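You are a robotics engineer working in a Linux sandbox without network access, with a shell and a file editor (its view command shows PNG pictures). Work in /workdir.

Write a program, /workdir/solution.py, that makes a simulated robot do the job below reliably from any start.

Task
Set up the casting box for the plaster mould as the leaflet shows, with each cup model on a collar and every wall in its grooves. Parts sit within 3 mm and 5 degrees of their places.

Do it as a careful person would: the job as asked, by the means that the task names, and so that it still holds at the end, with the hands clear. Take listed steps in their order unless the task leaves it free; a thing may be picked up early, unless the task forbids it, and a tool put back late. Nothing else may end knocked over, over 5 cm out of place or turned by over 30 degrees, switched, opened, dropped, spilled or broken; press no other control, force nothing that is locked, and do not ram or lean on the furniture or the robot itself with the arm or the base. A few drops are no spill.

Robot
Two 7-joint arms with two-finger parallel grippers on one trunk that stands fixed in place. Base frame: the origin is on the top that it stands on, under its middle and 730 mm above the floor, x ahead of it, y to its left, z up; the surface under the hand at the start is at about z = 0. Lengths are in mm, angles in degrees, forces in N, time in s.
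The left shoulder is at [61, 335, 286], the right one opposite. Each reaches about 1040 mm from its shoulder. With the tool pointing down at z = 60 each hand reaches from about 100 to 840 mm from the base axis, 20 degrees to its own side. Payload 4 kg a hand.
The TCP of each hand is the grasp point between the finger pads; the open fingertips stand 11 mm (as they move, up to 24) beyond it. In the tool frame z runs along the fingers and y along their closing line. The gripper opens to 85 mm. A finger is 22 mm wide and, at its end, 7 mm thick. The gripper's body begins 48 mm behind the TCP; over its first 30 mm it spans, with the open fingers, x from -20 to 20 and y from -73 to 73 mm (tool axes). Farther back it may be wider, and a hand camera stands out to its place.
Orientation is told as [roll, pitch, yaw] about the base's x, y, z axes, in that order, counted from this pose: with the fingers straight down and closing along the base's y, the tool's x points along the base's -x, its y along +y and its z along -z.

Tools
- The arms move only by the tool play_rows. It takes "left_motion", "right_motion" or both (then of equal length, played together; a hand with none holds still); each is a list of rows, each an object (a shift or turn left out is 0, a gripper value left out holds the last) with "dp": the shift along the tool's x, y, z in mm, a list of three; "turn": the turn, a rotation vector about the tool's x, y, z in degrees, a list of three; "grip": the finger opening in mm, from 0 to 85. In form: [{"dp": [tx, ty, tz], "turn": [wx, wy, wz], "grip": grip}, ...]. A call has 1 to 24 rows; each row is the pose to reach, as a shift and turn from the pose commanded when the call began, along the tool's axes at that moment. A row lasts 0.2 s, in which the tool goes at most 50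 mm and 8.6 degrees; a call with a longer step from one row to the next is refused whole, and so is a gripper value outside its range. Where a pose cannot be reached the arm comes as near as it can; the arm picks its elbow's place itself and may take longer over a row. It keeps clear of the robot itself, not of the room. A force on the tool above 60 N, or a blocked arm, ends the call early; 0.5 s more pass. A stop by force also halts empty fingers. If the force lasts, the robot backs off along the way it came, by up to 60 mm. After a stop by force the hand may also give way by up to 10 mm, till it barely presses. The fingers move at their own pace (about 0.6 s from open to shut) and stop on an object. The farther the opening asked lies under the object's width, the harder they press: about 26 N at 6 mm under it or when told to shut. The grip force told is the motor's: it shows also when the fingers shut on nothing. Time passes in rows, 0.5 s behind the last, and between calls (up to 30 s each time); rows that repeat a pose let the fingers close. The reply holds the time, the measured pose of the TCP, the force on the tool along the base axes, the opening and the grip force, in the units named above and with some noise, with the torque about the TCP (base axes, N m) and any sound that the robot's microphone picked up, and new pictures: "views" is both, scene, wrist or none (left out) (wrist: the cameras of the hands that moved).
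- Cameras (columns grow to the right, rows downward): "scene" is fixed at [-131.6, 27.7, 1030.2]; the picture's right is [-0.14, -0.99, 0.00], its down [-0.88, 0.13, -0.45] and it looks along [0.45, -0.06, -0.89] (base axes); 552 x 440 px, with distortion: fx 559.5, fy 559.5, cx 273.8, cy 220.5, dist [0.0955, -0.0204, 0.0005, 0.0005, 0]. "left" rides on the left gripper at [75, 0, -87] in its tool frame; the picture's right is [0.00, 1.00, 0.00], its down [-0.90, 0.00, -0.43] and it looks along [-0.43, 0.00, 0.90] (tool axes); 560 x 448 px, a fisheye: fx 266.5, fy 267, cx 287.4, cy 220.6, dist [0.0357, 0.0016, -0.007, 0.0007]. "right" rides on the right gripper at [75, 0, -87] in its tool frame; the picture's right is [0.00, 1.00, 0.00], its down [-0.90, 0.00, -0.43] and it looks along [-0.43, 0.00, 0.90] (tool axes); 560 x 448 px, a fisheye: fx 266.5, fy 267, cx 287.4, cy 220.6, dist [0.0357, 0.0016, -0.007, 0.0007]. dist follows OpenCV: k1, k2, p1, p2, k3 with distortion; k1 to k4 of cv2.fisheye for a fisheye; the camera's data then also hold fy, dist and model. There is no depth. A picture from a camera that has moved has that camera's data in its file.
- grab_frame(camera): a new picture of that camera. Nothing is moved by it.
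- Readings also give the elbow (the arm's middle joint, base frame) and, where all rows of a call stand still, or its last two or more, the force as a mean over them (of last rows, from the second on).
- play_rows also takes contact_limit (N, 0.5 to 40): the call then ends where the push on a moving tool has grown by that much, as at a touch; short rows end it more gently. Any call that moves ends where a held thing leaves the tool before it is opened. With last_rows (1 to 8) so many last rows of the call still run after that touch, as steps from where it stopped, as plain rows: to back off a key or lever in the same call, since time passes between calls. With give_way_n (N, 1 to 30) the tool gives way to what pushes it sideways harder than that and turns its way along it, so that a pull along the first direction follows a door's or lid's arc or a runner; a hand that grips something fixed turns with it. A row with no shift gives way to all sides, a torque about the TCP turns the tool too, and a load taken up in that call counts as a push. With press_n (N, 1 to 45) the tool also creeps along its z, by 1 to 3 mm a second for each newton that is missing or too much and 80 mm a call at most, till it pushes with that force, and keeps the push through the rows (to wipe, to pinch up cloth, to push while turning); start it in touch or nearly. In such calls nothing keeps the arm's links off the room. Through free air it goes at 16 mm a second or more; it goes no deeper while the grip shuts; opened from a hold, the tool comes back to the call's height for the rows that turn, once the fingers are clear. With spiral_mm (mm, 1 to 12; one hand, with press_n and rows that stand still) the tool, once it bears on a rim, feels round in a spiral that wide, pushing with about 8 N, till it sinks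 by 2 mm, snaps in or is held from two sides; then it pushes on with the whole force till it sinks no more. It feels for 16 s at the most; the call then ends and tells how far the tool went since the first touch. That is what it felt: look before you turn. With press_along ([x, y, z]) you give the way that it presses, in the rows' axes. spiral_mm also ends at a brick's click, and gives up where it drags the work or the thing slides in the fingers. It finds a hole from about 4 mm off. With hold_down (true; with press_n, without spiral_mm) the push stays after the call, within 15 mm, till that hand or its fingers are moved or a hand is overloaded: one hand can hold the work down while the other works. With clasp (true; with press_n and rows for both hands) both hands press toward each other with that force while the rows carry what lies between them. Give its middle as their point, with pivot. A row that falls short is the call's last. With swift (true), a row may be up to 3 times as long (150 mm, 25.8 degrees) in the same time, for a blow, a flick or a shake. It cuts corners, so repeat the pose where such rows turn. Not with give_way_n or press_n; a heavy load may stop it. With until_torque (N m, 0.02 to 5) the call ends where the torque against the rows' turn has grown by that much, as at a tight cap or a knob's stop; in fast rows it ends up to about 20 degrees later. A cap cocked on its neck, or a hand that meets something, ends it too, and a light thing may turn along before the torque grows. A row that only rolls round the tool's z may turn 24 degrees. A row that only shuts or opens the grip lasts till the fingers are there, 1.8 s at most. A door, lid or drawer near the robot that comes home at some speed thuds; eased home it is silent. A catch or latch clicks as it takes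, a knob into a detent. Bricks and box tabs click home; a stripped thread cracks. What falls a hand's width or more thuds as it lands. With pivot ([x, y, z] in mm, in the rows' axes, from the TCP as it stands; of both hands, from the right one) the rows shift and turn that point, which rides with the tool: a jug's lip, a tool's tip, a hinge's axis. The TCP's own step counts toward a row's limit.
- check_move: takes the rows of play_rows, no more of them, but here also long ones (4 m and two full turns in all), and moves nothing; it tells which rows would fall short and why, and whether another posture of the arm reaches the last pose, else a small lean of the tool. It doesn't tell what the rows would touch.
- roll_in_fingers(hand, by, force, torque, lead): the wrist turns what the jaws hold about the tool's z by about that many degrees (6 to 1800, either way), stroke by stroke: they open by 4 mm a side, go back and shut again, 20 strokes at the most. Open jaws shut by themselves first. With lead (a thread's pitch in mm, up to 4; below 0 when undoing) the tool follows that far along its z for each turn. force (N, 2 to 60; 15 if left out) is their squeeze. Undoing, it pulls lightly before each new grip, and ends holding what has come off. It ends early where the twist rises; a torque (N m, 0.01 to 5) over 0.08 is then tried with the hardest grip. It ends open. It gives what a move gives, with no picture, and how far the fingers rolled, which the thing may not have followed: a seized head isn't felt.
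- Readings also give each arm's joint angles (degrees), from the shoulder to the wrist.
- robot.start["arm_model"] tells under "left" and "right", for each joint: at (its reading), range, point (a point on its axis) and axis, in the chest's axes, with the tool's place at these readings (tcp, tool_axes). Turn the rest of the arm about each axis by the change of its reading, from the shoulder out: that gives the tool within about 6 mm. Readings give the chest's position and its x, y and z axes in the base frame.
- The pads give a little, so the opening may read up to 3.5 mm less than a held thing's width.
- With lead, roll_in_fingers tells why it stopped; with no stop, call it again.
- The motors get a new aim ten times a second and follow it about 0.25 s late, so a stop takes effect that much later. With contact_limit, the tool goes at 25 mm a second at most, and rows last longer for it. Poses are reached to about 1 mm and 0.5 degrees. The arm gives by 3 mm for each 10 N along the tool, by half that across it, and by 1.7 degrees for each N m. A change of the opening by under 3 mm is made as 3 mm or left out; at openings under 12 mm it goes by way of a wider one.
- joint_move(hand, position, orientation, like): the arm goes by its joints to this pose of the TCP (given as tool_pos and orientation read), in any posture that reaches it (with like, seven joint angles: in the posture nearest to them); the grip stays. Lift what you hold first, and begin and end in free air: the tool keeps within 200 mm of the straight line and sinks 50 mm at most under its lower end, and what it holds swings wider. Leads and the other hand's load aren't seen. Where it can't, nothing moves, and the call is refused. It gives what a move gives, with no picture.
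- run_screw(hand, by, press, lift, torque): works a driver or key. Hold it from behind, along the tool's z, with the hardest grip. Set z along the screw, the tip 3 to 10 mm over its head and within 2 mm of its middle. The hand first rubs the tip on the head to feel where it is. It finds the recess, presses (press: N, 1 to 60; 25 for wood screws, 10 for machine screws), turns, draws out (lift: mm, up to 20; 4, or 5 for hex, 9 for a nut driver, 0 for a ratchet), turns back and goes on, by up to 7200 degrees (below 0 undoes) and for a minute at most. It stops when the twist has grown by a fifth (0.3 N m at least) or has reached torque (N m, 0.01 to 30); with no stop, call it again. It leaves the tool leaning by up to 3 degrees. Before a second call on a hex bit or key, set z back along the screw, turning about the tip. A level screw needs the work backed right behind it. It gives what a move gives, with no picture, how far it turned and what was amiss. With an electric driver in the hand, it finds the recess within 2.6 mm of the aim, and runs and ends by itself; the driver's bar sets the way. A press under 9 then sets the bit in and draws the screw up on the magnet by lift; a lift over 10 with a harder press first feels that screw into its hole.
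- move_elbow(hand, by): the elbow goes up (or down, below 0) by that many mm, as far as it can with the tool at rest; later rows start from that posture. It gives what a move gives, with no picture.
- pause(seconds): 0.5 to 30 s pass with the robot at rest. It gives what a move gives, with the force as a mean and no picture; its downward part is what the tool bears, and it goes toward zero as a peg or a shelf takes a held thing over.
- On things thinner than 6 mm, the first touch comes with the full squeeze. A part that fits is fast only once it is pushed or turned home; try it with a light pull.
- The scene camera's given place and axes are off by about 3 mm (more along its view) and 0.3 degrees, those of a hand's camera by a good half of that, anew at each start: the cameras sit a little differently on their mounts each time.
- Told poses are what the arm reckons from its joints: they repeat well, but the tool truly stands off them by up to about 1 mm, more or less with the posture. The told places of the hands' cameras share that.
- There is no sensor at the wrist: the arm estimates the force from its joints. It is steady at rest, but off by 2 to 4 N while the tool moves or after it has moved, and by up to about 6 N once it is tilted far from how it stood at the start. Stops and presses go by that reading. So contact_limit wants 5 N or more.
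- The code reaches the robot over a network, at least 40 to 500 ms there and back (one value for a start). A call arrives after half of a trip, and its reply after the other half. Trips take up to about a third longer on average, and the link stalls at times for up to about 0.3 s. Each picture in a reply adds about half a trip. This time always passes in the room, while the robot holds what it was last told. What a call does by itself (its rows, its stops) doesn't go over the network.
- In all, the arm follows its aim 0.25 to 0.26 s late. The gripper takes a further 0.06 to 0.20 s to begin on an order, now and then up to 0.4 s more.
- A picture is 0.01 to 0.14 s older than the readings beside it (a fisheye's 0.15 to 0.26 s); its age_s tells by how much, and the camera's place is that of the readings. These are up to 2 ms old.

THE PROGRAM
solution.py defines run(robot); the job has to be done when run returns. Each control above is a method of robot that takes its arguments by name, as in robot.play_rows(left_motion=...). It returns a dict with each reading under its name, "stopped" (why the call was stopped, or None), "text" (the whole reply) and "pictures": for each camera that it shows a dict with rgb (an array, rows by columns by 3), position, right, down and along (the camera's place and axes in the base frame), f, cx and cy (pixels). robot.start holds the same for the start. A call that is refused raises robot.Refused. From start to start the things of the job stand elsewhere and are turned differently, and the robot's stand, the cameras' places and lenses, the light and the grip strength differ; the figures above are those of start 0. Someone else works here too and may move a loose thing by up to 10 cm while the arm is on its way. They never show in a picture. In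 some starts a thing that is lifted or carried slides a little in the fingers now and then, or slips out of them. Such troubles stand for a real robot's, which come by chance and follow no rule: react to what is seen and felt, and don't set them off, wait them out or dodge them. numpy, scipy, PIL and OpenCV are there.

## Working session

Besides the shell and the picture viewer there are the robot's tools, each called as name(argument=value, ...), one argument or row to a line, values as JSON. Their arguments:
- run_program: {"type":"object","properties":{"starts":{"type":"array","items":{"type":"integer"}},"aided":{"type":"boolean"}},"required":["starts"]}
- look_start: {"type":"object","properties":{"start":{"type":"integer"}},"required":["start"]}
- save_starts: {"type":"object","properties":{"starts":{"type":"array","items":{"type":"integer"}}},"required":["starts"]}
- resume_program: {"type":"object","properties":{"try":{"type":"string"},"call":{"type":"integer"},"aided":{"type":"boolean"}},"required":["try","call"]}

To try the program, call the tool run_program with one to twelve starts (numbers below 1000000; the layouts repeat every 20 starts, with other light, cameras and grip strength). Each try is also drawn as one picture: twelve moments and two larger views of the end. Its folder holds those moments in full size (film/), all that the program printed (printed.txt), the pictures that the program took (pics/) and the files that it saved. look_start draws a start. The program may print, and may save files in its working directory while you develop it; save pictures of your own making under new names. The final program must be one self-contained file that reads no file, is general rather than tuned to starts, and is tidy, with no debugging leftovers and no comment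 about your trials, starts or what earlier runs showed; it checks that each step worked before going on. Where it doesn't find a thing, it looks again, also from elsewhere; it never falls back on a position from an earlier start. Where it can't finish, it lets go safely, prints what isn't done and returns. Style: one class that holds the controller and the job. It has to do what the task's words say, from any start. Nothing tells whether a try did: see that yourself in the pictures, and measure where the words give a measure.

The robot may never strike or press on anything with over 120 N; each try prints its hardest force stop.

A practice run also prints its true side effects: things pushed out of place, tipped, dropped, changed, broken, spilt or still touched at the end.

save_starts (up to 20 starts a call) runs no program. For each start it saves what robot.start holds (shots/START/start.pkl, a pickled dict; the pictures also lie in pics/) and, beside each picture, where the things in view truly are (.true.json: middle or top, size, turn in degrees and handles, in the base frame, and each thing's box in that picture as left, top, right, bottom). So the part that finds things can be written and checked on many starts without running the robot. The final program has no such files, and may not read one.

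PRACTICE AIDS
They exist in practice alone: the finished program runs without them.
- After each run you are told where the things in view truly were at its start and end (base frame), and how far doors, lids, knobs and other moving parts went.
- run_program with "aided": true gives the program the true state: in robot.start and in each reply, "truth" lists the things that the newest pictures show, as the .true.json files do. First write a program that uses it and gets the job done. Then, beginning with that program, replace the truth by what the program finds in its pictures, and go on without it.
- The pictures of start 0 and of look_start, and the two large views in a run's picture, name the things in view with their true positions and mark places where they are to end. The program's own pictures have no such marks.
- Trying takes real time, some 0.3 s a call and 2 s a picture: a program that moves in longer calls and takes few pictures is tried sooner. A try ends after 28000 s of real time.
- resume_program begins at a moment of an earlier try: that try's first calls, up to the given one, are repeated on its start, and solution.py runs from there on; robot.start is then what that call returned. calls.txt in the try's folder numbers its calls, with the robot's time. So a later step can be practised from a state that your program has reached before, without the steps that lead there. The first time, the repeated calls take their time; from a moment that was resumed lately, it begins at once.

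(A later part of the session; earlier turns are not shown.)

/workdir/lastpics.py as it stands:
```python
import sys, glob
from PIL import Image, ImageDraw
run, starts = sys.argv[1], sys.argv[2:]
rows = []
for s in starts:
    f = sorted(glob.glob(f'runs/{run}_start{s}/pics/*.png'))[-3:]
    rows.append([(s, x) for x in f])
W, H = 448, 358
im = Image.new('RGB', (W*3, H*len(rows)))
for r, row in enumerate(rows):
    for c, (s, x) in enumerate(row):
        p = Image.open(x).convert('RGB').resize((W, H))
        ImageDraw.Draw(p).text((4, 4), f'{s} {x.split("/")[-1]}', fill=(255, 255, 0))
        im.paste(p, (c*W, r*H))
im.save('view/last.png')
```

```bash
cd /workdir && cp solution.py final_candidate_2.py && sed -n 1,560p solution.py
```

```text
"""Sets up the casting box: collars, cup models, corner posts, walls and tie bars, in the leaflet's order.

Every part is found by fitting a model of its edges to the pictures of the hand cameras: before it is gripped, while
it is held, and once it is seated. The box is looked over after each step. The controller and the job are the class
CastingBoxJob; the functions above it only calculate.

Poses are 4 x 4 matrices; lengths are in mm and angles in degrees. A part's frame lies in the middle of its underside.
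"""
from collections import Counter
from functools import lru_cache
from itertools import cycle, product
from types import SimpleNamespace as Record

import cv2
import numpy as np
from scipy.ndimage import gaussian_filter1d
from scipy.spatial import ConvexHull
from scipy.spatial.transform import Rotation

HANDS = ("left", "right")
SIDES = {"left": 1, "right": -1}
TOOL_DOWN = np.diag([-1.0, 1.0, -1.0, 1.0])


# ---------------------------------------------------------------- poses and convex solids

def shift(x=0.0, y=0.0, z=0.0):
    pose = np.eye(4)
    pose[:3, 3] = x, y, z
    return pose


def turn(x=0.0, y=0.0, z=0.0):
    """The pose of a rotation vector."""
    pose = np.eye(4)
    pose[:3, :3] = cv2.Rodrigues(np.radians([x, y, z]))[0]
    return pose


def inverse(pose):
    result = np.eye(4)
    result[:3, :3] = pose[:3, :3].T
    result[:3, 3] = -pose[:3, :3].T @ pose[:3, 3]
    return result


def carry(pose, points):
    return np.asarray(points, float) @ pose[:3, :3].T + pose[:3, 3]


def rotation_of(pose):
    return Rotation.from_matrix(pose[:3, :3]).as_rotvec(degrees=True)


def nudged(pose, step):
    """The pose after a shift and a turn along its own axes."""
    return pose @ shift(*step[:3]) @ turn(*step[3:])


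def step_between(start, end):
    relative = inverse(start) @ end
    return np.r_[relative[:3, 3], rotation_of(relative)]


def row_of(start, end):
    step = step_between(start, end)
    return {"dp": step[:3].tolist(), "turn": step[3:].tolist()}


def between(start, end, share):
    return nudged(start, share * step_between(start, end))


def unit(vectors):
    return vectors / (np.linalg.norm(vectors, axis=-1, keepdims=True) + 1e-12)


def tilt_of(pose):
    return np.degrees(np.arccos(np.clip(pose[2, 2], -1, 1)))


def yaw_of(pose):
    return np.degrees(np.arctan2(pose[1, 0], pose[0, 0]))


def solid(corners, bevels=()):
    """The convex body round some points, as planes whose normals point outward.

    Bevels are the normals of further planes that touch it, to make distances from an edge truer.
    """
    corners = np.asarray(corners, float)
    planes = np.unique(ConvexHull(corners).equations.round(5), axis=0)
    planes = np.vstack([planes, *[np.r_[normal, -(corners @ normal).max()] for normal in map(unit, np.array(bevels))]])
    middle = (corners.min(0) + corners.max(0)) / 2
    return Record(corners=corners, normals=planes[:, :3], offsets=planes[:, 3], middle=middle,
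                  radius=np.linalg.norm(corners - middle, axis=1).max())


def box(xs, ys, zs, bevels=()):
    return solid(list(product(xs, ys, zs)), bevels)


def revolved(profile, x=0.0, y=0.0):
    angles = np.radians(np.arange(0, 360, 22.5))
    return solid([(x + r * np.cos(a), y + r * np.sin(a), z) for r, z in profile for a in angles])


def gap(body, points):
    """How far the points lie outside the solid; never too much, and below 0 inside it."""
    return (points @ body.normals.T + body.offsets).max(axis=-1)


def crosses(body, points, eye, margin):
    """Which sight lines from the points to the eye pass through the solid, grown by the margin."""
    height = points @ body.normals.T + body.offsets - margin
    rise = (eye - points) @ body.normals.T
    share = -height / np.where(np.abs(rise) < 1e-9, 1e-9, rise)
    enters = np.where(rise < -1e-9, share, 0.0).max(axis=1)
    leaves = np.where(rise >= -1e-9, share, 1.0).min(axis=1)
    return np.maximum(enters, 0.0) < np.minimum(leaves, 1.0)


def skin(body, spacing):
    """Points spread over the surface of a solid."""
    low, high = body.corners.min(0), body.corners.max(0)
    axes = [np.linspace(a, b, int((b - a) / spacing) + 2) for a, b in zip(low, high)]
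    points = np.stack(np.meshgrid(*axes), -1).reshape(-1, 3)
    heights = points @ body.normals.T + body.offsets
    depth = heights.max(axis=1)
    points = points - depth[:, None] * body.normals[heights.argmax(axis=1)]
    keep = (np.abs(depth) < 0.55 * spacing) & (gap(body, points) < 0.5)
    return np.vstack([body.corners, points[keep]])


def clearances(points, obstacles, enough):
    """The least distance from the points to each of the (pose, solid) obstacles, up to what is enough."""
    low, high = points.min(0), points.max(0)
    least = np.full(len(obstacles), float(enough))
    for index, (pose, body) in enumerate(obstacles):
        middle = carry(pose, body.middle)
        if np.linalg.norm(middle - np.clip(middle, low, high)) < body.radius + enough:
            near = points[((points - middle) ** 2).sum(axis=1) < (body.radius + enough) ** 2]
            least[index] = gap(body, carry(inverse(pose), near)).min(initial=enough)
    return least


# ---------------------------------------------------------------- the parts and the hand

BOARD = Record(length=840.0, width=300.0, top=12.0)
BASE = Record(length=250.0, width=174.0, top=20.0, floor=9.0, socket=27.3, socket_x=97.4, socket_y=59.5,
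              pin_x=41.0, pin_radius=4.85, pin_top=48.0)
COLLAR = Record(radius=28.0, height=14.0, hole=5.3)
POST = Record(half=13.0, height=97.0, chamfer=2.0, groove=5.0, groove_depth=7.0, pin=-2.0, pin_radius=4.0,
              pin_top=111.0)
WALL = Record(long=182.0, short=106.0, thickness=6.0, height=84.0)
HOLDER = Record(floor=12.0, bay=((-62, 62), (-30, 30), (-12, 21)))
BAR = Record(hole_x=62.0, hole=4.5, end=11.5, height=13.0, half=8.0)
RED_PROFILE = ((23.9, 0), (23.8, 16), (23.2, 24), (21.8, 32), (19.4, 40), (15.5, 47), (13.1, 48), (12.3, 51))
GREY_PROFILE = ((24, 0), (23.8, 16), (23.3, 22), (20.8, 28), (17.8, 33), (12.3, 36), (9, 37), (8.9, 40))


def line(start, end, spacing):
    """Samples of a straight edge, as rows of place and direction; its very ends are left out."""
    start, end = np.array(start, float), np.array(end, float)
    length = np.linalg.norm(end - start)
    trim = min(1.5, length / 3) / length
    shares = np.linspace(trim, 1 - trim, max(2, round(length / spacing)))[:, None]
    return np.hstack([start + shares * (end - start), np.tile((end - start) / length, (len(shares), 1))])


def loop(corners, z, spacing):
    return np.vstack([line((*a, z), (*b, z), spacing) for a, b in zip(corners, corners[1:] + corners[:1])])


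def rectangle(half_x, half_y, x=0.0, y=0.0):
    return [(x - half_x, y - half_y), (x + half_x, y - half_y), (x + half_x, y + half_y), (x - half_x, y + half_y)]


def circle(radius, z, count, x=0.0, y=0.0):
    angles = np.linspace(0, 2 * np.pi, count, endpoint=False)
    cos, sin = np.cos(angles), np.sin(angles)
    return np.column_stack([x + radius * cos, y + radius * sin, z + 0 * cos, -sin, cos, 0 * cos])


def uprights(corners, low, high, spacing):
    return np.vstack([line((*corner, low), (*corner, high), spacing) for corner in corners])


def flank(profile, spacing, x=0.0, y=0.0):
    """Samples of a turned surface, as rows of axis x, axis y, radius, height and the normal's two parts."""
    rows = []
    for (r0, z0), (r1, z1) in zip(profile, profile[1:]):
        length = np.hypot(r1 - r0, z1 - z0)
        count = max(1, round(length / spacing))
        rows += [(x, y, r0 + share * (r1 - r0), z0 + share * (z1 - z0), (z1 - z0) / length, (r0 - r1) / length)
                 for share in (np.arange(count) + 0.5) / count]
    return np.array(rows)


def shape(solids, edges, tint, period, flanks=(), girth=None, fallen=None, handicap=0.0):
    """A part's model.

    The tint is the logarithm of red over green and of green over blue. The part looks alike, or nearly, when it is
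    turned by the period; 0 stands for a round one. The girth is its outline from above, where its edges don't give it.
    Upright and fallen are its rests: poses on the origin, each with its girth and period. The handicap is taken off
    the support of an outline so plain that other things bear out much of it.
    """
    edges, middle = np.vstack(edges), solids[0].middle
    surface = np.vstack([skin(body, max(5.0, body.radius / 20)) for body in solids])
    upright = Record(pose=np.eye(4), girth=edges if girth is None else np.vstack(girth), period=period)
    return Record(solids=solids, edges=edges, flanks=np.vstack([np.zeros((0, 6)), *flanks]), skin=surface,
                  middle=middle, core=middle + 0.65 * (surface[::1 + len(surface) // 150] - middle),
                  tint=np.array(tint), leeway=0.21 + 0.2 * np.hypot(*tint), period=period, upright=upright,
                  fallen=fallen, handicap=handicap)


def on_its_side(profile, level):
    """The rest of a part that has fallen over, and whose outline then shows on this level."""
    radius, half = profile[0][0], profile[-1][1] / 2
    corners = [(z - half, side * r) for side in (1, -1) for r, z in profile[::side]]
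    return Record(pose=shift(-half, 0, radius) @ turn(y=90), girth=loop(corners, level, 2), period=360)


def board_shape():
    x, y = BOARD.length / 2, BOARD.width / 2
    return shape([box((-x, x), (-y, y), (0, BOARD.top))], [loop(rectangle(x, y), BOARD.top, 6)], (0.08, 0.17), 180)


def base_shape():
    x, y = BASE.length / 2, BASE.width / 2
    pin = ((BASE.pin_radius, BASE.top), (BASE.pin_radius, BASE.pin_top))
    top = [loop(rectangle(x, y), BASE.top, 3)]
    top += [loop(rectangle(BASE.socket / 2, BASE.socket / 2, a * BASE.socket_x, b * BASE.socket_y), BASE.top, 4)
            for a, b in product((-1, 1), repeat=2)]
    pins = [circle(BASE.pin_radius, BASE.pin_top - 1, 12, a * BASE.pin_x) for a in (-1, 1)]
    return shape([box((-x, x), (-y, y), (0, BASE.top))] + [revolved(pin, a * BASE.pin_x) for a in (-1, 1)],
                 [*top, *pins, loop(rectangle(x, y), 0, 8)], (-0.28, -0.05), 180,
                 [flank(pin, 4, a * BASE.pin_x) for a in (-1, 1)], top)


def collar_shape():
    profile = ((COLLAR.radius, 0), (COLLAR.radius, COLLAR.height))
    rims = [circle(radius, z, count) for z in (COLLAR.height, 0) for radius, count in
            ((COLLAR.radius, 72), (COLLAR.hole, 20))]
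    return shape([revolved(profile)], rims, (0.11, 0.75), 0, [flank(profile, 3)], rims[:3],
                 on_its_side(profile, COLLAR.radius))


def cup_shape(profile, tint):
    foot, top = circle(*profile[0], 60), circle(*profile[-1], 36)
    return shape([revolved(profile)], [foot, top], tint, 0, [flank(profile, 1.5)], [foot, circle(*profile[2], 60)],
                 on_its_side(profile, profile[0][0]))


def post_shape():
    """The grooves lie in the faces toward +x and +y."""
    h, g, d = POST.half, POST.groove, POST.half - POST.groove_depth
    top = [(-h, -h), (h, -h), (h, -g), (d, -g), (d, g), (h, g), (h, h), (g, h), (g, d), (-g, d), (-g, h), (-h, h)]
    pin = ((POST.pin_radius, POST.height), (POST.pin_radius, POST.pin_top))
    edges = [loop(top, POST.height, 1.5), loop(rectangle(h, h), POST.chamfer, 1.5),
             uprights(rectangle(h, h), POST.chamfer, POST.height, 4),
             circle(POST.pin_radius, POST.pin_top - 0.7, 12, POST.pin, POST.pin)]
    return shape([box((-h, h), (-h, h), (0, POST.height)), revolved(pin, POST.pin, POST.pin)], edges, (-0.02, -0.02),
                 90, [flank(pin, 3, POST.pin, POST.pin)], [loop(rectangle(h, h), z, 2) for z in (0, POST.height)],
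                 on_its_side(((h, 0), (h, POST.height)), 2 * h))


def wall_shape(length, handicap):
    x, y = length / 2, WALL.thickness / 2
    top = [loop(rectangle(x, y), WALL.height, 3)]
    top += [line((a * x, -y, WALL.height), (a * x, y, WALL.height), 0.6) for a in (-1, 1)]
    ends = [uprights(rectangle(x, y), 20, WALL.height, 4)] + [line((a * x, -y, 0), (a * x, y, 0), 1) for a in (-1, 1)]
    return shape([box((-x, x), (-y, y), (0, WALL.height))], top + ends, (-0.03, -0.04), 180, girth=top,
                 handicap=handicap)


def bar_shape():
    end = ((BAR.end, 0), (BAR.end, BAR.height))
    x = BAR.hole_x - np.sqrt(BAR.end ** 2 - BAR.half ** 2)
    edges = [line((-x, y, z), (x, y, z), 3) for y in (-BAR.half, BAR.half) for z in (0, BAR.height)]
    for side in (-BAR.hole_x, BAR.hole_x):
        rims = np.vstack([circle(BAR.end, z, 36, side) for z in (0, BAR.height)])
        edges += [rims[np.abs(rims[:, 0]) > x + 1], circle(BAR.hole, BAR.height, 20, side)]
    solids = [box((-x, x), (-BAR.half, BAR.half), (0, BAR.height))]
    return shape(solids + [revolved(end, side) for side in (-BAR.hole_x, BAR.hole_x)], edges, (0.77, 0.13), 180)


SHAPES = {"board": board_shape(), "base": base_shape(), "collar": collar_shape(),
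          "red cup": cup_shape(RED_PROFILE, (0.45, 0.26)), "grey cup": cup_shape(GREY_PROFILE, (-0.03, -0.07)),
          "post": post_shape(), "long wall": wall_shape(WALL.long, 0.1), "short wall": wall_shape(WALL.short, 0.18),
          "tie bar": bar_shape()}


def solids_of(kind, pose):
    return [(pose, body) for body in SHAPES[kind].solids]


def assembly(parts):
    """The base and the parts that are seated on it, as one shape."""
    base, seated = SHAPES["base"], [(SHAPES[part.kind], part.seat) for part in parts if part.seat is not None]
    edges = [np.hstack([carry(seat, form.edges[:, :3]), form.edges[:, 3:] @ seat[:3, :3].T]) for form, seat in seated]
    solids = [solid(carry(seat, body.corners)) for form, seat in seated for body in form.solids]
    return Record(edges=np.vstack([base.edges, *edges]), solids=base.solids + solids, flanks=base.flanks, handicap=0.0)


def fingertip(opening):
    """How far the fingertips stand beyond the TCP; they swing on links."""
    return 11.0 + 0.95 * (np.sqrt(57.15 ** 2 - (opening / 2 - 4.9) ** 2) - 43.0)


@lru_cache(maxsize=None)
def hand_shape(opening):
    """The hand in the tool frame. Its camera sees the solids called jaws."""
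    g, tip = opening / 2, fingertip(opening)
    elbow = (62.0 + 0.07 * (85 - opening), -87.0 + 0.27 * (85 - opening))
    outer = [(g + 3, tip - 39), (g + 14, tip - 38), (g + 33, tip - 49), (g + 33, tip - 57), (elbow[0] + 7, elbow[1]),
             (elbow[0], elbow[1] - 8), (30, -92)]
    inner = [(g + 1, tip - 46), (g + 16, tip - 46), (21, -80), (5, -80)]
    jaws = [box((-20, 20), (-24, 24), (-102, -50)), box((-20, 20), (-38, 38), (-102, -60))]
    for side in (-1, 1):
        jaws += [box((-11, 11), (side * g, side * (g + 7)), (tip - 40, tip)),
                 box((-9, 9), (side * (g + 6), side * (g + 14)), (tip - 42, tip - 7)),
                 solid([(x, side * y, z) for y, z in outer for x in (-14, 14)]),
                 solid([(x, side * y, z) for y, z in inner for x in (-20, 20)])]
    body = [revolved(((39, -100), (42, -250))), box((58, 94), (-16, 16), (-116, -84)),
            box((30, 62), (-6, 6), (-128, -100)), box((-59, -35), (-22, 22), (-122, -84)),
            box((30, 80), (-48, 48), (-170, -140))]
    return Record(jaws=jaws, skin=np.vstack([skin(b, 6.0) for b in jaws] + [skin(b, 12.0) for b in body]))


def pads_shape(opening):
    """The edges of the wide open finger pads that the hand's camera sees best, in the tool frame."""
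    g, edges = opening / 2 + 0.4, []
    for side in (-1, 1):
        inner, outer = side * g, side * (g + 6.5)
        edges += [line((-7, inner, 11.9), (7, inner, 11.9), 1), line((-11.4, inner, -24), (-11.4, inner, 4), 1.5),
                  line((9.7, inner, 9.85), (9.7, outer, 9.85), 0.5), line((10.7, outer, -2), (10.7, outer, 8), 1)]
    return Record(solids=[], edges=np.vstack(edges), flanks=np.zeros((0, 6)))


# ---------------------------------------------------------------- pictures

CHANNELS = np.array([[0.33, 0.34, 0.33], [1.0, -1.0, 0.0], [0.5, 0.5, -1.0]], np.float32)
FIELD = np.radians(59.0)


def told_camera(picture):
    pose = shift(*picture["position"])
    u, _, vt = np.linalg.svd(np.column_stack([picture["right"], picture["down"], picture["along"]]))
    pose[:3, :3] = u @ vt
    return pose


def make_view(picture, tool, opening, mount):
    """A hand camera's picture. The mount is the camera's pose in the tool frame, and is shared by its views.

    The gripper's body, at the bottom of the picture, serves as the grey that tints are counted from.
    """
    rgb = np.asarray(picture["rgb"], np.float32)
    tints = -np.diff(np.log(cv2.GaussianBlur(rgb, (0, 0), 1.0) + 6.0), axis=2)
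    rows, columns = rgb.shape[:2]
    grey = np.median(tints[rows * 9 // 10:, columns * 2 // 5:columns * 3 // 5], axis=(0, 1))
    return Record(tool=tool, opening=opening, mount=mount, channels=rgb @ CHANNELS.T, tints=tints - grey,
                  size=np.array([columns, rows]), focal=np.array([picture["f"], picture["fy"]]),
                  centre=np.array([picture["cx"], picture["cy"]]), lens=np.asarray(picture["dist"], float)[:4],
                  field=None)


def camera_of(view):
    return view.tool @ view.mount


def project(view, points):
    """The pixels of points in a fisheye picture, and which of them lie in its field."""
    local = carry(inverse(camera_of(view)), points)
    across = np.hypot(local[..., 0], local[..., 1]) + 1e-9
    angle = np.arctan2(across, local[..., 2])
    radius = angle * np.polyval([*view.lens[::-1], 1.0], angle ** 2)
    pixels = local[..., :2] * (radius / across)[..., None] * view.focal + view.centre
    return pixels, (angle < FIELD) & (pixels > 3).all(axis=-1) & (pixels < view.size - 4).all(axis=-1)


def sample(image, pixels):
    pixels = pixels.astype(np.float32)
    return cv2.remap(image, pixels[..., 0], pixels[..., 1], cv2.INTER_LINEAR, borderMode=cv2.BORDER_REPLICATE)


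def unblocked(view, points, blockers, margin):
    """Which points are not hidden by the (pose, solid) blockers."""
    eye = camera_of(view)[:3, 3]
    free = np.ones(len(points), bool)
    rays = unit(points - eye)
    for pose, body in blockers:
        toward = carry(pose, body.middle) - eye
        near = free & (np.linalg.norm(np.cross(rays, toward), axis=1) < body.radius + abs(margin))
        if near.any():
            back = inverse(pose)
            free[near] = ~crosses(body, carry(back, points[near]), carry(back, eye), margin)
    return free


def sight(view, blockers=(), frame=np.eye(4)):
    """A view, the frame that a part is fixed in while it is taken, and what may hide the part."""
    return view, frame, [(view.tool, body) for body in hand_shape(round(view.opening)).jaws] + list(blockers)


def outline(form, eye):
    """Points on a shape's edges and contours as seen from the eye, and their directions across them."""
    points = form.edges[:, :3]
    across = unit(np.cross(form.edges[:, 3:], points - eye))
    x, y, radius, z, outward, upward = form.flanks.T
    distance = np.hypot(eye[0] - x, eye[1] - y) + 1e-9
    cos = (outward * radius - upward * (eye[2] - z)) / (outward * distance + 1e-9)
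    seen = np.abs(cos) < 0.98
    for side in (-1, 1):
        angle = np.arctan2(eye[1] - y, eye[0] - x) + side * np.arccos(np.clip(cos, -1, 1))
        c, s = np.cos(angle), np.sin(angle)
        points = np.vstack([points, np.column_stack([x + radius * c, y + radius * s, z])[seen]])
        across = np.vstack([across, np.column_stack([outward * c, outward * s, upward])[seen]])
    return points, across


def find_edges(view, form, pose, blockers, reach):
    """Looks across each visible piece of a shape's outline, up to reach pixels, for steps of colour.

    Gives the outline's points, how their pixels move across the outline per mm, and the offsets and weights of the
    three best steps at each.
    """
    eye = camera_of(view)[:3, 3]
    points, across = outline(form, carry(inverse(pose), eye))
    points, across = carry(pose, points), across @ pose[:3, :3].T
    seen = project(view, points)[1]
    seen[seen] = unblocked(view, points[seen], [(pose, body) for body in form.solids], -0.35)
    seen[seen] = unblocked(view, points[seen], blockers, 1.5)
    points, across = points[seen], across[seen]
    if not len(points):
        return Record(points=points, slopes=points, offsets=points, weights=points)
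    pixels = project(view, points)[0]
    along = unit(project(view, points + 0.1 * np.cross(across, unit(points - eye)))[0] - pixels)
    normal = np.column_stack([-along[:, 1], along[:, 0]])
    slopes = across * ((project(view, points + 0.1 * across)[0] - pixels) * normal).sum(axis=1)[:, None] / 0.1
    steps = np.arange(-reach - 2, reach + 2.1, 0.5)
    track = pixels[:, None] + steps[None, :, None] * normal[:, None]
    colours = sum(sample(view.channels, track + side * along[:, None]) for side in (-1, 0, 1)) / 3
    change = np.linalg.norm(gaussian_filter1d(colours, 1.6, axis=1, order=1, mode="nearest"), axis=2) * 2
    before, here, after = change[:, :-2], change[:, 1:-1], change[:, 2:]
    peak = (here > before) & (here >= after) & (np.abs(steps[1:-1]) <= reach)
    offsets = steps[1:-1] + 0.25 * (before - after) / np.minimum(before - 2 * here + after, -1e-6)
    faint = 1.0 + 0.02 * colours[:, 1:-1, 0]
    weights = peak * here ** 2 / (here ** 2 + faint ** 2) * np.sqrt(here / (here.max(axis=1, keepdims=True) + 1e-6))
    best = np.argsort(-weights, axis=1)[:, :3]
    return Record(points=points, slopes=slopes, offsets=np.take_along_axis(offsets, best, 1),
                  weights=np.take_along_axis(weights, best, 1))


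def steps_of(found):
    return np.vstack([edges.offsets for edges in found]), np.vstack([edges.weights for edges in found])


def jacobian(edges, frame):
    """How the edges move in the picture when their points are nudged along the axes of a frame."""
    slopes = edges.slopes @ frame[:3, :3]
    return np.hstack([slopes, np.radians(np.cross(carry(inverse(frame), edges.points), slopes))])


def matches(offsets, weights, predicted, tolerance):
    """For each point the step that agrees best with its predicted offset, and how well it does."""
    agreement = weights * np.exp(-0.5 * ((offsets - predicted[..., None]) / tolerance) ** 2)
    best = agreement.argmax(axis=-1)[..., None]
    chosen = np.take_along_axis(np.broadcast_to(offsets, agreement.shape), best, -1)
    return chosen[..., 0], np.take_along_axis(agreement, best, -1)[..., 0]


def solve(rows, offsets, weights, step, prior, spread, tolerances):
    """Robust least squares for the step that takes the edges to the steps of colour, held by a prior."""
    stiffness = np.diag(1.0 / np.asarray(spread, float) ** 2)
    for tolerance in tolerances:
        for _ in range(3):
            chosen, trust = matches(offsets, weights, rows @ step, tolerance)
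            weighted = rows.T * trust / max(1.0, tolerance ** 2)
            step = np.linalg.solve(weighted @ rows + stiffness, weighted @ chosen + stiffness @ prior)
    return step


def best_on_grid(rows, offsets, weights, search):
    """Of a grid of steps, as wide as the search, the one that the most edges agree with."""
    some = slice(None, None, 1 + len(rows) // 300)
    counts = np.minimum(6, np.ceil(search * np.percentile(np.abs(rows), 90, axis=0) / 2.0)).astype(int)
    steps = np.array(list(product(*[np.arange(-n, n + 1) * wide / max(n, 1) for wide, n in zip(search, counts)])))
    return steps[matches(offsets[some], weights[some], steps @ rows[some].T, 1.8)[1].sum(axis=1).argmax()]


def descend(form, guess, sights, spread, search, pivot):
    """Takes a guess to the best step on a grid, and from there to the nearest edges in the pictures."""
    pose, body = guess, form.solids[0]
    scale = max(view.focal[0] / np.linalg.norm(carry(frame @ guess, body.middle) - camera_of(view)[:3, 3])
                for view, frame, _ in sights)
    widest = 1.2 * scale * (search[:3].max() + np.radians(search[3:].max()) * body.radius)
    for stage, tolerances in enumerate(((2.5, 1.8, 1.2), (1.5, 1.0, 0.8), (0.8, 0.7))):
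        reach = (4 + min(28, round(widest)), 4, 3)[stage]
        found = [find_edges(view, form, frame @ pose, blockers, reach) for view, frame, blockers in sights]
        rows = np.vstack([jacobian(edges, frame @ pose @ pivot) for edges, (_, frame, _) in zip(found, sights)])
        offsets, weights = steps_of(found)
        if len(rows) < 12:
            return Record(pose=guess, support=0.0, count=len(rows))
        step = best_on_grid(rows, offsets, weights, search) if stage == 0 else np.zeros(6)
        step = solve(rows, offsets, weights, step, step_between(pose @ pivot, guess @ pivot), spread, tolerances)
        pose = nudged(pose @ pivot, step) @ inverse(pivot)
    support = matches(offsets, weights, rows @ step, 1.0)[1].mean() - form.handicap
    return Record(pose=pose, support=support, count=len(rows))


def fit(form, guess, sights, spread, search, pivot=np.eye(4)):
    """Fits a shape to pictures, and tells how much of its visible outline the pictures bear out.

    Spread and search are shifts and turns along the axes of the pivot, a frame on the part: how far the guess may be
    off, and how far to try. A fit close to the guess wins unless a farther one is clearly better.
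    """
    near, far = (descend(form, guess, sights, spread, wide * np.array(search, float), pivot) for wide in (0, 1))
    return far if far.support > near.support + 0.03 else near


def has_tint(kind, pose, sights):
    """Whether the pictures show a part's own tint in its middle, or nothing of that."""
    form, tints = SHAPES[kind], []
    for view, frame, blockers in sights:
        points = carry(frame @ pose, form.core)
        pixels, seen = project(view, points)
        seen[seen] = unblocked(view, points[seen], blockers, 1.5)
        tints.append(sample(view.tints, pixels[None])[0, seen])
    tints = np.vstack(tints)
    return not len(tints) or np.linalg.norm(np.median(tints, axis=0) - form.tint) < 1.25 * form.leeway


def locate_camera(views):
    """Corrects the place of the views' shared mount by where they show the wide open finger pads."""
    mount, told = views[0].mount, views[0].mount.copy()
    for stage, tolerances in enumerate(((2, 1.5), (1.5, 1), (1, 0.8))):
        found = [find_edges(view, pads_shape(view.opening), view.tool, [], 4 if stage else 14) for view in views]
        rows = np.vstack([-jacobian(edges, camera_of(view)) for edges, view in zip(found, views)])
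        offsets, weights = steps_of(found)
        step = np.zeros(6) if stage else best_on_grid(rows, offsets, weights, np.array([5, 5, 6, 0, 0, 0]))
        mount[:] = nudged(mount, solve(rows, offsets, weights, step, step_between(mount, told),
                                       (2, 2, 2, 0.03, 0.03, 0.08), tolerances))


def aim_camera(views, guess):
    """Turns the views' shared mount until they agree on the pose of the base, with the pads kept where they show."""
    mount, before, base = views[0].mount, views[0].mount.copy(), guess
    for stage, tolerances in enumerate(((3, 2), (1.5, 1), (1, 0.8))):
        near = [find_edges(view, pads_shape(view.opening), view.tool, [], 4) for view in views]
        far = [find_edges(view, SHAPES["base"], base, sight(view)[2], 4 if stage else 7) for view in views]
        rows = np.vstack([np.hstack([-jacobian(edges, camera_of(view)), on_base * jacobian(edges, base)])
                          for on_base, found in enumerate((near, far)) for edges, view in zip(found, views)])
        prior = np.r_[step_between(mount, before), step_between(base, guess)]
        step = solve(rows, *steps_of(near + far), np.zeros(12), prior,
                     (2, 2, 2, 0.12, 0.12, 0.12, 4, 4, 1, 0.3, 0.3, 2), tolerances)
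        mount[:], base = nudged(mount, step[:6]), nudged(base, step[6:])
```

```bash
cd /workdir && python lastpics.py 043 320 321 && sed -n 560,1080p solution.py
```

```text
# ---------------------------------------------------------------- searching the table

CELL = 2.0
GRID = np.stack(np.meshgrid(np.arange(30, 600, CELL), np.arange(-640, 640, CELL), indexing="ij"), -1)
CERTAIN = 0.7
CONVINCING = 0.5
DOUBTFUL = 0.4
TWO_OUTLINES = 140
LOOSELY = (4, 4, 4, 4, 4, 3)


def open_field(view):
    """The part of a picture that the hand's own jaws leave free."""
    field = np.ones(view.size[::-1], np.float32)
    for body in hand_shape(round(view.opening)).jaws:
        pixels = project(view, carry(view.tool, skin(body, 10.0)))[0]
        cv2.fillConvexPoly(field, cv2.convexHull(pixels.round().astype(np.int32)), 0.0)
    return cv2.erode(field, np.ones((11, 11), np.uint8))


def level_map(view, z):
    """A picture laid flat on the level z: its edges as doubled angles, its tints, and how well it sees each cell."""
    if view.field is None:
        view.field = open_field(view)
    points = np.dstack([GRID, np.full(GRID.shape[:2], z)])
    pixels, seen = project(view, points)
    rays = camera_of(view)[:3, 3] - points
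    sharpness = (rays[..., 2] / np.linalg.norm(rays, axis=2)) ** 4
    channels = cv2.GaussianBlur(sample(cv2.GaussianBlur(view.channels, (0, 0), 0.8), pixels), (0, 0), 0.6)
    dx, dy = np.gradient(channels, axis=(0, 1))
    xx, xy, yy = (dx * dx).sum(axis=2), (dx * dy).sum(axis=2), (dy * dy).sum(axis=2)
    edges = np.dstack([xx - yy, 2 * xy]) / (xx + yy + (1.0 + 0.025 * channels[..., 0]) ** 2)[..., None]
    return edges, sample(view.tints, pixels), (seen * sample(view.field, pixels) * sharpness).astype(np.float32)


def edge_map(views, z, form):
    """The edges on the level z that border on a shape's tint, as the mean over the views."""
    total, weight = 0.0, 0.03
    for view in views:
        edges, tints, clarity = level_map(view, z)
        likeness = np.exp(-((tints - form.tint) ** 2).sum(axis=2) / form.leeway ** 2).astype(np.float32)
        total = total + edges * (cv2.dilate(likeness, np.ones((5, 5), np.uint8)) * clarity)[..., None]
        weight = weight + clarity
    return total / weight[..., None]


def stencil(samples, half):
    """Samples of level edges, drawn as the doubled angles of their normals."""
    layers = np.zeros((2 * half + 1, 2 * half + 1, 2), np.float32)
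    doubled = -np.column_stack([samples[:, 3] ** 2 - samples[:, 4] ** 2, 2 * samples[:, 3] * samples[:, 4]])
    cells = samples[:, :2] / CELL + half
    for corner in product((0, 1), repeat=2):
        index = np.floor(cells).astype(int) + corner
        np.add.at(layers, tuple(index.T), doubled * (1 - np.abs(cells - index)).prod(axis=1)[:, None])
    return layers


def proposals(form, rest, views, floor, allowed, count, headings=None):
    """The poses of a rest on a floor, in the allowed cells, at which the views best show its girth."""
    girth = rest.girth
    half = int(np.linalg.norm(girth[:, :2], axis=1).max() / CELL) + 2
    maps = {z: edge_map(views, floor + z, form) for z in np.unique(girth[:, 2])}
    if headings is None:
        headings = np.arange(0, rest.period or 1, np.degrees(1.8 / half))
    scores, yaws = np.zeros(GRID.shape[:2]), np.zeros(GRID.shape[:2])
    for heading in headings:
        samples = np.hstack([carry(turn(z=heading), girth[:, :3]), carry(turn(z=heading), girth[:, 3:])])
        stencils = {z: stencil(samples[girth[:, 2] == z], half) for z in maps}
        score = sum(cv2.filter2D(maps[z][..., k], -1, stencils[z][..., k], borderType=cv2.BORDER_CONSTANT)
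                    for z in maps for k in (0, 1)) * allowed / len(samples)
        yaws[score > scores] = heading
        scores = np.maximum(scores, score)
    poses = []
    while len(poses) < count and scores.max() > 0.08:
        cell = np.unravel_index(scores.argmax(), scores.shape)
        poses.append(shift(*GRID[cell], floor) @ turn(z=yaws[cell]) @ rest.pose)
        scores[np.linalg.norm(GRID - GRID[cell], axis=2) < 20] = 0
    return poses


def find_board(views):
    form = SHAPES["board"]
    for pose in proposals(form, form.upright, views, 0.0, True, 1, np.arange(81, 99.1, 0.75)):
        return pose
    raise RuntimeError("the board is not to be seen")


def board_edge(board, points):
    """How far points lie beyond the board's nearest edge, and the way out over that edge."""
    local = (points - board[:2, 3]) @ board[:2, :2]
    beyond = np.abs(local) - (BOARD.length / 2, BOARD.width / 2)
    nearest = beyond == beyond.max(axis=-1, keepdims=True)
    return beyond.max(axis=-1), unit(nearest * np.sign(local)) @ board[:2, :2].T


def has_fallen(pose):
    return tilt_of(pose) > 45


def stances(kind, pose, board):
    """The ways in which a part may stand about there, each with how loosely it is to be fitted."""
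    level, is_round = (4, 4, 0.3, 0.1, 0.1, 3), not SHAPES[kind].period
    if kind == "base" or "wall" in kind:
        return [(pose, (4, 4, 1, 1, 1, 3) if kind == "base" else (4, 4, 0.3, 1, 0.1, 3))]
    is_stray = pose[2, 3] > BOARD.top + 3 or tilt_of(pose) > (25 if is_round else 2)
    if is_stray or not is_round:
        middle = shift(*SHAPES[kind].middle)
        flips = (0, 180) if has_fallen(pose) and kind != "collar" else (0,)
        yaws = (0, 90, 180, 270) if kind == "post" else (0,)
        return [(pose @ middle @ turn(x=flip) @ turn(z=yaw) @ inverse(middle), LOOSELY if is_stray else level)
                for flip, yaw in product(flips, yaws)]
    (x, y), radius = pose[:2, 3], np.abs(SHAPES[kind].edges[:, 0]).max()
    beyond, outward = board_edge(board, pose[:2, 3])
    found = [(shift(x, y, z), level) for z, borne in ((BOARD.top, beyond < 6), (0, beyond > radius - 8)) if borne]
    if -12 < beyond < radius + 6:
        slope = BOARD.top / (radius + np.clip(beyond, 2, radius))
        heading = turn(z=np.degrees(np.arctan2(outward[1], outward[0])))
        found.append((shift(x, y, radius * slope) @ heading @ turn(y=np.degrees(np.arcsin(slope))), (5, 5, 1, 2, 4, 1)))
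    return found


def aligned(kind, pose, like):
    """The pose, for a round or fallen part turned about its axis to the heading of the other one."""
    return pose if SHAPES[kind].period and not has_fallen(pose) else pose @ turn(z=yaw_of(inverse(pose) @ like))


def sights_of(kind, pose, views, blockers):
    """The sights of the views that have a part near their middle, the nearest first."""
    middle = carry(pose, SHAPES[kind].middle)
    near = [view for view in views if project(view, middle)[1]]
    near.sort(key=lambda view: np.linalg.norm(camera_of(view)[:3, 3] - middle))
    return [sight(view, blockers) for view in near[:4]]


def identify(kind, guesses, views, blockers, search):
    """The best fit from the (pose, spread) guesses; None where the views don't show that place.

    Glare and reflections change a tint, so a wrong one doesn't count against an outline that is certain.
    """
    sights = sights_of(kind, guesses[0][0], views, blockers)
    if not sights:
        return None
    fits = [fit(SHAPES[kind], pose, sights, spread, np.r_[search * (np.abs(pose[2, :3]) < 0.7), 0, 0, 0])
            for pose, spread in guesses]
    best = max(fits, key=lambda found: found.support)
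    best.tinted = has_tint(kind, best.pose, sights)
    if not best.tinted and best.support < CERTAIN:
        best.support = 0.0
    return best if best.count >= 30 else None


def free_cells(blockers):
    """The cells that lie clear of the (pose, solid) blockers."""
    free = np.ones(GRID.shape[:2], np.uint8)
    for pose, body in blockers:
        cells = (carry(pose, body.corners)[:, :2] - GRID[0, 0]) / CELL
        cv2.fillConvexPoly(free, cv2.convexHull(cells[:, ::-1].round().astype(np.int32)), 0)
    return cv2.erode(free, np.ones((3, 3), np.uint8)) > 0


def clear_spots(board, blockers, radius):
    """Upright poses on the board with this much room all round."""
    free = free_cells(blockers) & (board_edge(board, GRID)[0] < 0)
    room = CELL * cv2.distanceTransform(free.astype(np.uint8), cv2.DIST_L2, 3)
    return [shift(x, y, BOARD.top) for x, y in GRID[::20, ::20][room[::20, ::20] > radius]]


def ranked(fits, support, count=0):
    """The fits that have the right tint, and more than this support from this many points; the best first."""
    good = [found for found in fits if found and found.tinted and found.support > support and found.count > count]
    return sorted(good, key=lambda found: -found.support)


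def vacant_cells(board, blockers):
    """The free cells on this side of the board's far edge; the leaflet's pictures lie beyond it."""
    return free_cells(blockers) & (GRID[..., 0] < board[0, 3] + BOARD.width / 2)


def discover(kind, count, views, board, blockers):
    """The good fits of a kind of part that the views show standing upright beside the blockers."""
    form, beyond, is_wall = SHAPES[kind], board_edge(board, GRID)[0], "wall" in kind
    floors, vacant = [(BOARD.top + HOLDER.floor * is_wall, beyond < 15)], vacant_cells(board, blockers)
    if kind != "base" and not is_wall:
        floors.append((0.0, beyond >= 15))
    poses = [pose for floor, cells in floors
             for pose in proposals(form, form.upright, views, floor, vacant & cells, count + (8 if is_wall else 3))]
    return ranked((identify(kind, stances(kind, pose, board), views, blockers, 6) for pose in poses), CONVINCING)


def tipped(form, pose):
    """The pose and its neighbours, tipped every way about the part's middle, each to be fitted loosely."""
    middle = shift(*carry(pose, form.middle))
    return [(middle @ turn(x, y) @ inverse(middle) @ pose, LOOSELY) for x, y in product((0, -15, 15), repeat=2)]


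def discover_stray(kind, views, board, blockers, cells):
    """The sure fits of a part that may have fallen over, and may lie on the base or lean against something.

    More of its outline has to show than one picture holds, since that would leave its distance open.
    """
    form = SHAPES[kind]
    rests, floors = filter(None, (form.upright, form.fallen)), np.linspace(0, BOARD.top + BASE.top, 4)
    fits = [identify(kind, [(pose, LOOSELY)], views, blockers, 6) for rest, floor in product(rests, floors)
            for pose in proposals(form, rest, views, floor, cells, 2)]
    for keep, tipping in ((5, False), (3, True), (2, True), (2, False)):
        fits = [identify(kind, tipped(form, found.pose) if tipping else stances(kind, found.pose, board), views,
                         blockers, 4) for found in ranked(fits, 0, TWO_OUTLINES)[:keep]]
    return ranked(fits, CERTAIN, TWO_OUTLINES)


def stained_end_first(base, views):
    """The base's ends differ by their plaster stains alone; its x is taken to point to the more stained pin."""
    rings = [np.vstack([circle(radius, BASE.top, 40, side * BASE.pin_x)[:, :3] for radius in (16, 22, 28)])
             for side in (-1, 1)]
    points = carry(base, np.vstack(rings))
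    paleness = np.ones(len(points))
    for view, _, blockers in sights_of("base", base, views, []):
        pixels, seen = project(view, points)
        seen &= unblocked(view, points, blockers, 2)
        paleness[seen] = np.minimum(paleness, sample(view.tints, pixels[None])[0, :, 0])[seen]
    rear, front = np.minimum(paleness, 0).reshape(2, -1).mean(axis=1)
    return base if front > rear else base @ turn(z=180)


# ---------------------------------------------------------------- the arms and the room

WRIST = 310.0
TABLE = box((-200, 900), (-900, 900), (-30, 0))
MAST = [revolved(((53, 0), (53, 85))), box((-70, 84), (-28, 28), (78, 105)), revolved(((22, 100), (22, 1000)), 5),
        box((-600, 0), (-15, 15), (0, 1000))]
ARM_FOOT = [revolved(((61, 0), (61, 210))), revolved(((61, 200), (72, 240), (72, 340)))]
HOLDER_BAY = box(*HOLDER.bay)
BOARD_AND_MARGIN = box((-423, 423), (-153, 153), (-12, BOARD.top))
SHELF = box((55, 400), (-900, 900), (616, 1000), [(-1, 0, -0.4), (-1, 0, -1), (-0.4, 0, -1)])
BRACKETS = [box((55, 400), ys, (592, 1000), [(-1, 0, -1)]) for ys in ((-900, -420), (420, 900))]
UPRIGHTS = [box((130, 400), ys, (0, 1000)) for ys in ((-900, -730), (490, 900))]
SIDE_WALL = box((-600, 400), (-900, -745), (0, 1000))
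LEAFLET = solid([(x, y, z) for x, z in ((160, 0), (310, 265), (400, 265), (400, 0)) for y in (-250, 250)])
IDLE_HAND = box((-70, 105), (-85, 85), (-350, 25))


def make_arm(start, hand):
    model = start["arm_model"][hand]
    chest, tool = shift(*start["chest position"]), shift(*model["tcp"])
    chest[:3, :3], tool[:3, :3] = np.transpose(start["chest axes"]), np.transpose(model["tool_axes"])
    return Record(at=np.array(model["at"]), points=carry(chest, model["point"]), limits=np.array(model["range"]),
                  axes=unit(np.array(model["axis"]) @ chest[:3, :3].T), tool=chest @ tool)


def forward(arm, angles):
    """The tool's pose at these joint angles, and a point and the axis of each joint."""
    pose, points, axes = np.eye(4), [], []
    for point, axis, angle in zip(arm.points, arm.axes, angles - arm.at):
        points.append(carry(pose, point))
        axes.append(pose[:3, :3] @ axis)
        joint = turn(*(axis * angle))
        joint[:3, 3] = point - joint[:3, :3] @ point
        pose = pose @ joint
    return pose @ arm.tool, np.array(points), np.array(axes)


def reach(arm, goal, angles, free):
    """The joint angles near the given ones that take the tool to the goal by the free joints, or None."""
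    angles = np.array(angles, float)
    for _ in range(20):
        tool, points, axes = forward(arm, angles)
        error = np.r_[goal[:3, 3] - tool[:3, 3], WRIST * np.radians(rotation_of(goal @ inverse(tool)))]
        if np.linalg.norm(error) < 0.3:
            angles[6] = (angles[6] + 180) % 360 - 180
            return angles if ((angles > arm.limits[:, 0] + 3) & (angles < arm.limits[:, 1] - 3)).all() else None
        rates = np.hstack([np.cross(axes, tool[:3, 3] - points), WRIST * axes]).T[:, free]
        step = np.degrees(np.linalg.solve(rates.T @ rates + 25 * np.eye(len(free)), rates.T @ error))
        angles[free] += step * min(1.0, 25 / np.abs(step).max())
    return None


def elbow_up(arm, goal, swivel):
    """The joint angles that reach the goal with the elbow up and swivelled so far, or None."""
    toward = carry(goal, (0, 0, -WRIST)) - arm.points[1]
    angles = np.array([arm.axes[0, 2] * np.degrees(np.arctan2(toward[1], toward[0])), 20, swivel, 110, 0, 50, 0])
    tool, _, axes = forward(arm, angles)
    angles[6] = yaw_of(inverse(tool) @ goal) * np.sign(axes[6] @ tool[:3, 2])
    angles = reach(arm, goal, angles, [0, 1, 3, 4, 5, 6])
    return angles if angles is not None and angles[5] > 10 and abs(angles[4]) < 100 else None


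def link_clearances(arm, angles, obstacles):
    """How far the upper arm, the forearm and the wrist keep from each of the obstacles."""
    tool, points, axes = forward(arm, angles)
    upper_arm = np.vstack([np.linspace(points[2], points[3], 6), points[3] + np.outer((-40, -20, 25), axes[3])])
    links = ((upper_arm, 59), (np.linspace(points[3], points[5], 14), 47),
             (np.linspace(points[5], carry(tool, (0, 0, -200)), 6), 49))
    return np.min([clearances(line, obstacles, radius + 30) - radius for line, radius in links], axis=0)


def follow(arm, angles, path, obstacles):
    """The joint angles while the tool slides along a path; None where a link would come close to an obstacle."""
    passed = [angles]
    for start, end in zip(path[:1] + path, path):
        for share in np.linspace(0, 1, int(np.linalg.norm((end - start)[:3, 3]) / 35) + 2)[1:]:
            passed.append(reach(arm, between(start, end, share), passed[-1], list(range(7))))
            if passed[-1] is None or link_clearances(arm, passed[-1], obstacles).min() < 8:
                return None
    return passed


def join(start, end, is_clear):
    """Grows a tree of clear legs from each end, and gives the joint angles along the first path that joins them."""
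    def nearest(tree, angles):
        return min(tree, key=lambda path: np.linalg.norm(path[-1] - angles))

    if is_clear(start, end):
        return [start, end]
    chance, trees = np.random.default_rng(0), ([[start]], [[end]])
    for attempt in range(1500):
        side = attempt % 2
        aim = start + chance.uniform(-0.1, 1.1) * (end - start) + chance.normal(0, 8 + attempt / 25, 7)
        path = nearest(trees[side], aim)
        step = path[-1] + (aim - path[-1]) * min(1.0, chance.uniform(8, 40) / np.abs(aim - path[-1]).max())
        if is_clear(path[-1], step):
            trees[side].append(path + [step])
            other = nearest(trees[1 - side], step)
            if is_clear(step, other[-1]):
                return (path + [step] + other[::-1])[::1 - 2 * side]
    return None


def route(start, end, margins):
    """The joint angles to pass through so that the margins, a function of them, hold up on the way; or None.

    A margin that is short at one of the ends has to grow with the distance from that end.
    """
    shortfalls = [margins(angles) - 2 for angles in (start, end)]

    def holds(angles):
        needed = [short + 1.5 * np.abs(angles - at)[:6].max() for short, at in zip(shortfalls, (start, end))]
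        return (margins(angles) >= np.min(needed, axis=0, initial=0.0)).all()

    def is_clear(here, there):
        passed = np.linspace(there, here, int(np.abs(there - here).max() / 5) + 2, endpoint=False)
        return all(map(holds, [*passed[::4], *np.delete(passed, np.s_[::4], axis=0)]))

    path, way = join(start, end, is_clear), []
    while path and len(path) > 1:
        skip = next((index for index in range(len(path) - 1, 1, -1) if is_clear(path[0], path[index])), 1)
        way += list(np.linspace(path[0], path[skip], int(np.abs(path[skip] - path[0])[:4].max() / 70) + 2)[1:])
        path = path[skip:]
    return way or None


def tool_pose(x, y, z, yaw=0.0, pitch=0.0):
    return shift(x, y, z) @ turn(z=yaw) @ turn(y=pitch) @ TOOL_DOWN


# ---------------------------------------------------------------- grips and places

def grasps(width, low, headings, leans, offsets=(0,), rolls=(0,)):
    """Ways to hold a part, the plainest first, with the fingertips so low on it.

    Each has the tool's pose in the part's frame and the part's grip in the tool's frame. The hand leans in the plane
    of its pads; where it also rolls across that plane, the shutting pads turn the part along.
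    """
    found = []
    for lean, offset, heading, roll in product(leans, offsets, headings, rolls):
        slant, lift = np.sin(np.radians(lean)), (width / 2 + 10) * abs(np.sin(np.radians(roll)))
        pads = turn(z=heading) @ shift(offset, 0, low + 8)
        tool = shift(-8 * slant, 0, 11 * abs(slant) - 8 + lift) @ turn(y=lean) @ TOOL_DOWN @ shift(z=-fingertip(width))
        found.append(Record(tool=pads @ shift(z=-4) @ turn(x=roll) @ shift(z=4) @ tool, grip=inverse(pads @ tool),
                            pads=pads, cost=0.7 * abs(lean) + 0.7 * abs(offset) + 3 * abs(roll),
                            style=(lean, offset, heading * (len(headings) <= 4))))
    return Record(width=width, ways=sorted(found, key=lambda way: way.cost))


ALL_ROUND = range(0, 360, 15)
LEANS = (0, 15, -15, 25, -25, 35, -35, 45, -45)
STEEP_LEANS = LEANS + (55, -55, 65, -65, 72, 90, -90)
OFFSETS = (0, 15, -15, 30, -30)
GRASPS = {"collar": grasps(56, 3, ALL_ROUND, STEEP_LEANS), "red cup": grasps(48, 5, ALL_ROUND, STEEP_LEANS),
          "grey cup": grasps(48, 5, ALL_ROUND, STEEP_LEANS),
          "post": grasps(26, 64, (0, 90, 180, 270), STEEP_LEANS, (0, 4, -4)),
          "long wall": grasps(6, 54, (0, 180), LEANS, OFFSETS), "short wall": grasps(6, 54, (0, 180), LEANS, OFFSETS),
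          "tie bar": grasps(16, 2.5, (0, 180), LEANS, OFFSETS, (0, 6, -6, 12, -12))}


def reluctance(hand, part, way):
    """What speaks against a grasp at first sight: its own cost, a reach across, and a slant to get at a fallen part."""
    across = np.clip(-0.25 * SIDES[hand] * part.pose[1, 3], 0, 35)
    slant = max(0, tilt_of(way.tool) - tilt_of(part.pose @ way.tool))
    return way.cost + across + 1.5 * slant * has_fallen(part.pose)


def make_place(kind, seat, entry, headings, posts=()):
    """Entry is the height above its seat at which a part first meets the box; posts are the corners that it spans."""
    return Record(kind=kind, seat=seat, entry=entry, headings=headings, posts=posts, part=None, seen=seat)


def make_places():
    """The places on the base, step by step as the leaflet has them."""
    x, y, collar_top, post_top = BASE.socket_x, BASE.socket_y, BASE.top + COLLAR.height, BASE.floor + POST.height
    corners = [make_place("post", shift(a * x, b * y, BASE.floor) @ turn(z=yaw), BASE.top - BASE.floor, (0,))
               for a, b, yaw in ((-1, -1, 0), (1, -1, 90), (1, 1, 180), (-1, 1, 270))]
    sides = [(shift(y=-y), corners[:2]), (shift(y=y), corners[2:])]
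    ends = [(shift(x=x) @ turn(z=90), corners[1:3]), (shift(x=-x) @ turn(z=90), corners[::3])]
    pins = [shift(a * BASE.pin_x) for a in (-1, 1)]
    collars = [make_place("collar", pin @ shift(z=BASE.top), BASE.pin_top - BASE.top, ALL_ROUND) for pin in pins]
    cups = [make_place(kind, pin @ shift(z=collar_top), BASE.pin_top - collar_top, ALL_ROUND)
            for kind, pin in zip(("red cup", "grey cup"), pins)]
    walls = [[make_place(kind, seat @ shift(z=BASE.top), post_top - BASE.top, (0, 180), posts) for seat, posts in spans]
             for kind, spans in (("long wall", sides), ("short wall", ends))]
    bars = [make_place("tie bar", shift(np.sign(seat[0, 3]) * -POST.pin, 0, post_top) @ seat,
                       POST.pin_top - POST.height, (0, 180), posts) for seat, posts in ends]
    return [collars, cups, corners, *walls, bars]


def stands_for(kind, board, base, blockers):
    """Places on clear spots of the board: first those to stand a part up, then those to lay it down handier."""
    form = SHAPES[kind]
    if "wall" not in kind:
        yield [make_place(kind, inverse(base) @ spot, 0, range(0, 360, 45))
               for spot in clear_spots(board, blockers, 45)]
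    if form.fallen:
        yield [make_place(kind, inverse(base) @ spot @ turn(z=yaw) @ form.fallen.pose, 0,
                          range(0, 360, form.period or 15))
               for spot in clear_spots(board, blockers, 65) for yaw in (90, -90)]


def seat_of(place):
    """A place's seat on the base, moved along with the tops of its posts as they were last seen to stand."""
    if not place.posts:
        return place.seat
    top = (0, 0, POST.height)
    due, seen = (np.array([carry(inverse(place.seat) @ pose, top) for pose in poses]) for poses in
                 ([post.seat for post in place.posts], [post.seen for post in place.posts]))
    x, y, _ = (seen - due).mean(axis=0)
    return place.seat @ shift(x, y) @ turn(z=np.degrees(np.diff(seen[:, 1] - due[:, 1])[0] / np.diff(due[:, 0])[0]))


def is_home(place, seat):
    """Whether a part's seat on the base is its place. Sockets, grooves and pins leave it no room to turn there."""
    relative, middle = inverse(place.seat) @ seat, SHAPES[place.kind].middle
    return np.linalg.norm(carry(relative, middle) - middle) < 4 and tilt_of(relative) < 5


def squared(grip, planned):
    """A part's pose in the tool frame once the pads have shut on it: they centre it and turn it to their faces."""
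    x, _, z, _, pitch, _ = step_between(np.eye(4), grip @ inverse(planned))
    return shift(x, 0, z) @ turn(y=pitch) @ planned


# ---------------------------------------------------------------- the job

SAFE_HEIGHT = 152.0
STANDOFF = 60.0
HOVER = 18.0
STEEPEST = 75.0
UNSEEN_SLIDE = 25.0
DIPS = ((-3, 4, 14), (-3, -3, 14), (3, -3, 14), (3, -4, 0))
OTHER = {"left": "right", "right": "left"}
LOOKOUTS = (("left", 280, 20, 90), ("left", 320, 250, 90), ("left", 320, 380, -90), ("left", 300, 130, -90),
            ("right", 280, 40, -90), ("right", 300, -170, -90), ("right", 300, -380, -90), ("right", 300, -380, 90),
            ("right", 300, -100, 90))
MOST_SETBACKS = 8
SWIVELS = (0, 20, -20, 40, -40, 60, -60)


class CastingBoxJob:
    """Drives the two arms through the leaflet's steps. A RuntimeError stands for a step that has to be done anew."""

    def __init__(self, robot):
        self.robot = robot
        self.state = robot.start
        self.arms = {hand: make_arm(robot.start, hand) for hand in HANDS}
        self.aims = {hand: self.tool(hand) for hand in HANDS}
        self.mounts = {hand: inverse(self.tool(hand)) @ told_camera(robot.start["pictures"][hand]) for hand in HANDS}
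        self.steps = make_places()
        self.places = [place for step in self.steps for place in step]
        self.board = self.base = self.held = None
        self.parts, self.bays, self.tried, self.snags, self.parked = [], [], [], [], set()
        self.active, self.detours = HANDS[0], cycle((-45, 45, 0))

    # ------------------------------------------------------------ readings

    def tool(self, hand):
        pose = shift(*self.state[f"{hand}_tool_pos"])
        pose[:3, :3] = Rotation.from_euler("xyz", self.state[f"{hand}_orientation"], degrees=True).as_matrix()
        return pose @ TOOL_DOWN

    def opening(self, hand):
        return float(np.clip(self.state[f"{hand}_grip_width"], 0, 86))

    def angles(self, hand):
        return np.array(self.state[f"{hand}_joint angles"], float)

    def view(self, hand):
        return make_view(self.state["pictures"][hand], self.tool(hand), self.opening(hand), self.mounts[hand])

    def is_holding(self, hand, kind):
        return -3.5 < self.opening(hand) - GRASPS[kind].width < 2.0

    # ------------------------------------------------------------ what stands in the way

    def room(self):
        frame, furniture = shift(*self.board[:2, 3]), (SHELF, *BRACKETS, *UPRIGHTS, SIDE_WALL, LEAFLET)
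        return [(frame, body) for body in furniture] + [(np.eye(4), body) for body in MAST]

    def feet(self):
        return [(shift(*arm.points[0, :2]), body) for arm in self.arms.values() for body in ARM_FOOT]

    def fixtures(self):
        return self.room() + self.feet()

    def things(self, without=None):
        return [solid for part in self.parts if part is not without for solid in solids_of(part.kind, part.pose)]

    def blockers(self, without=None):
        return self.things(without) + solids_of("base", self.base)

    def body(self, hand):
        """Points on the hand and on what it holds, as low as that may droop, in the tool frame."""
        points, held = hand_shape(round(self.opening(hand))).skin, self.held
```

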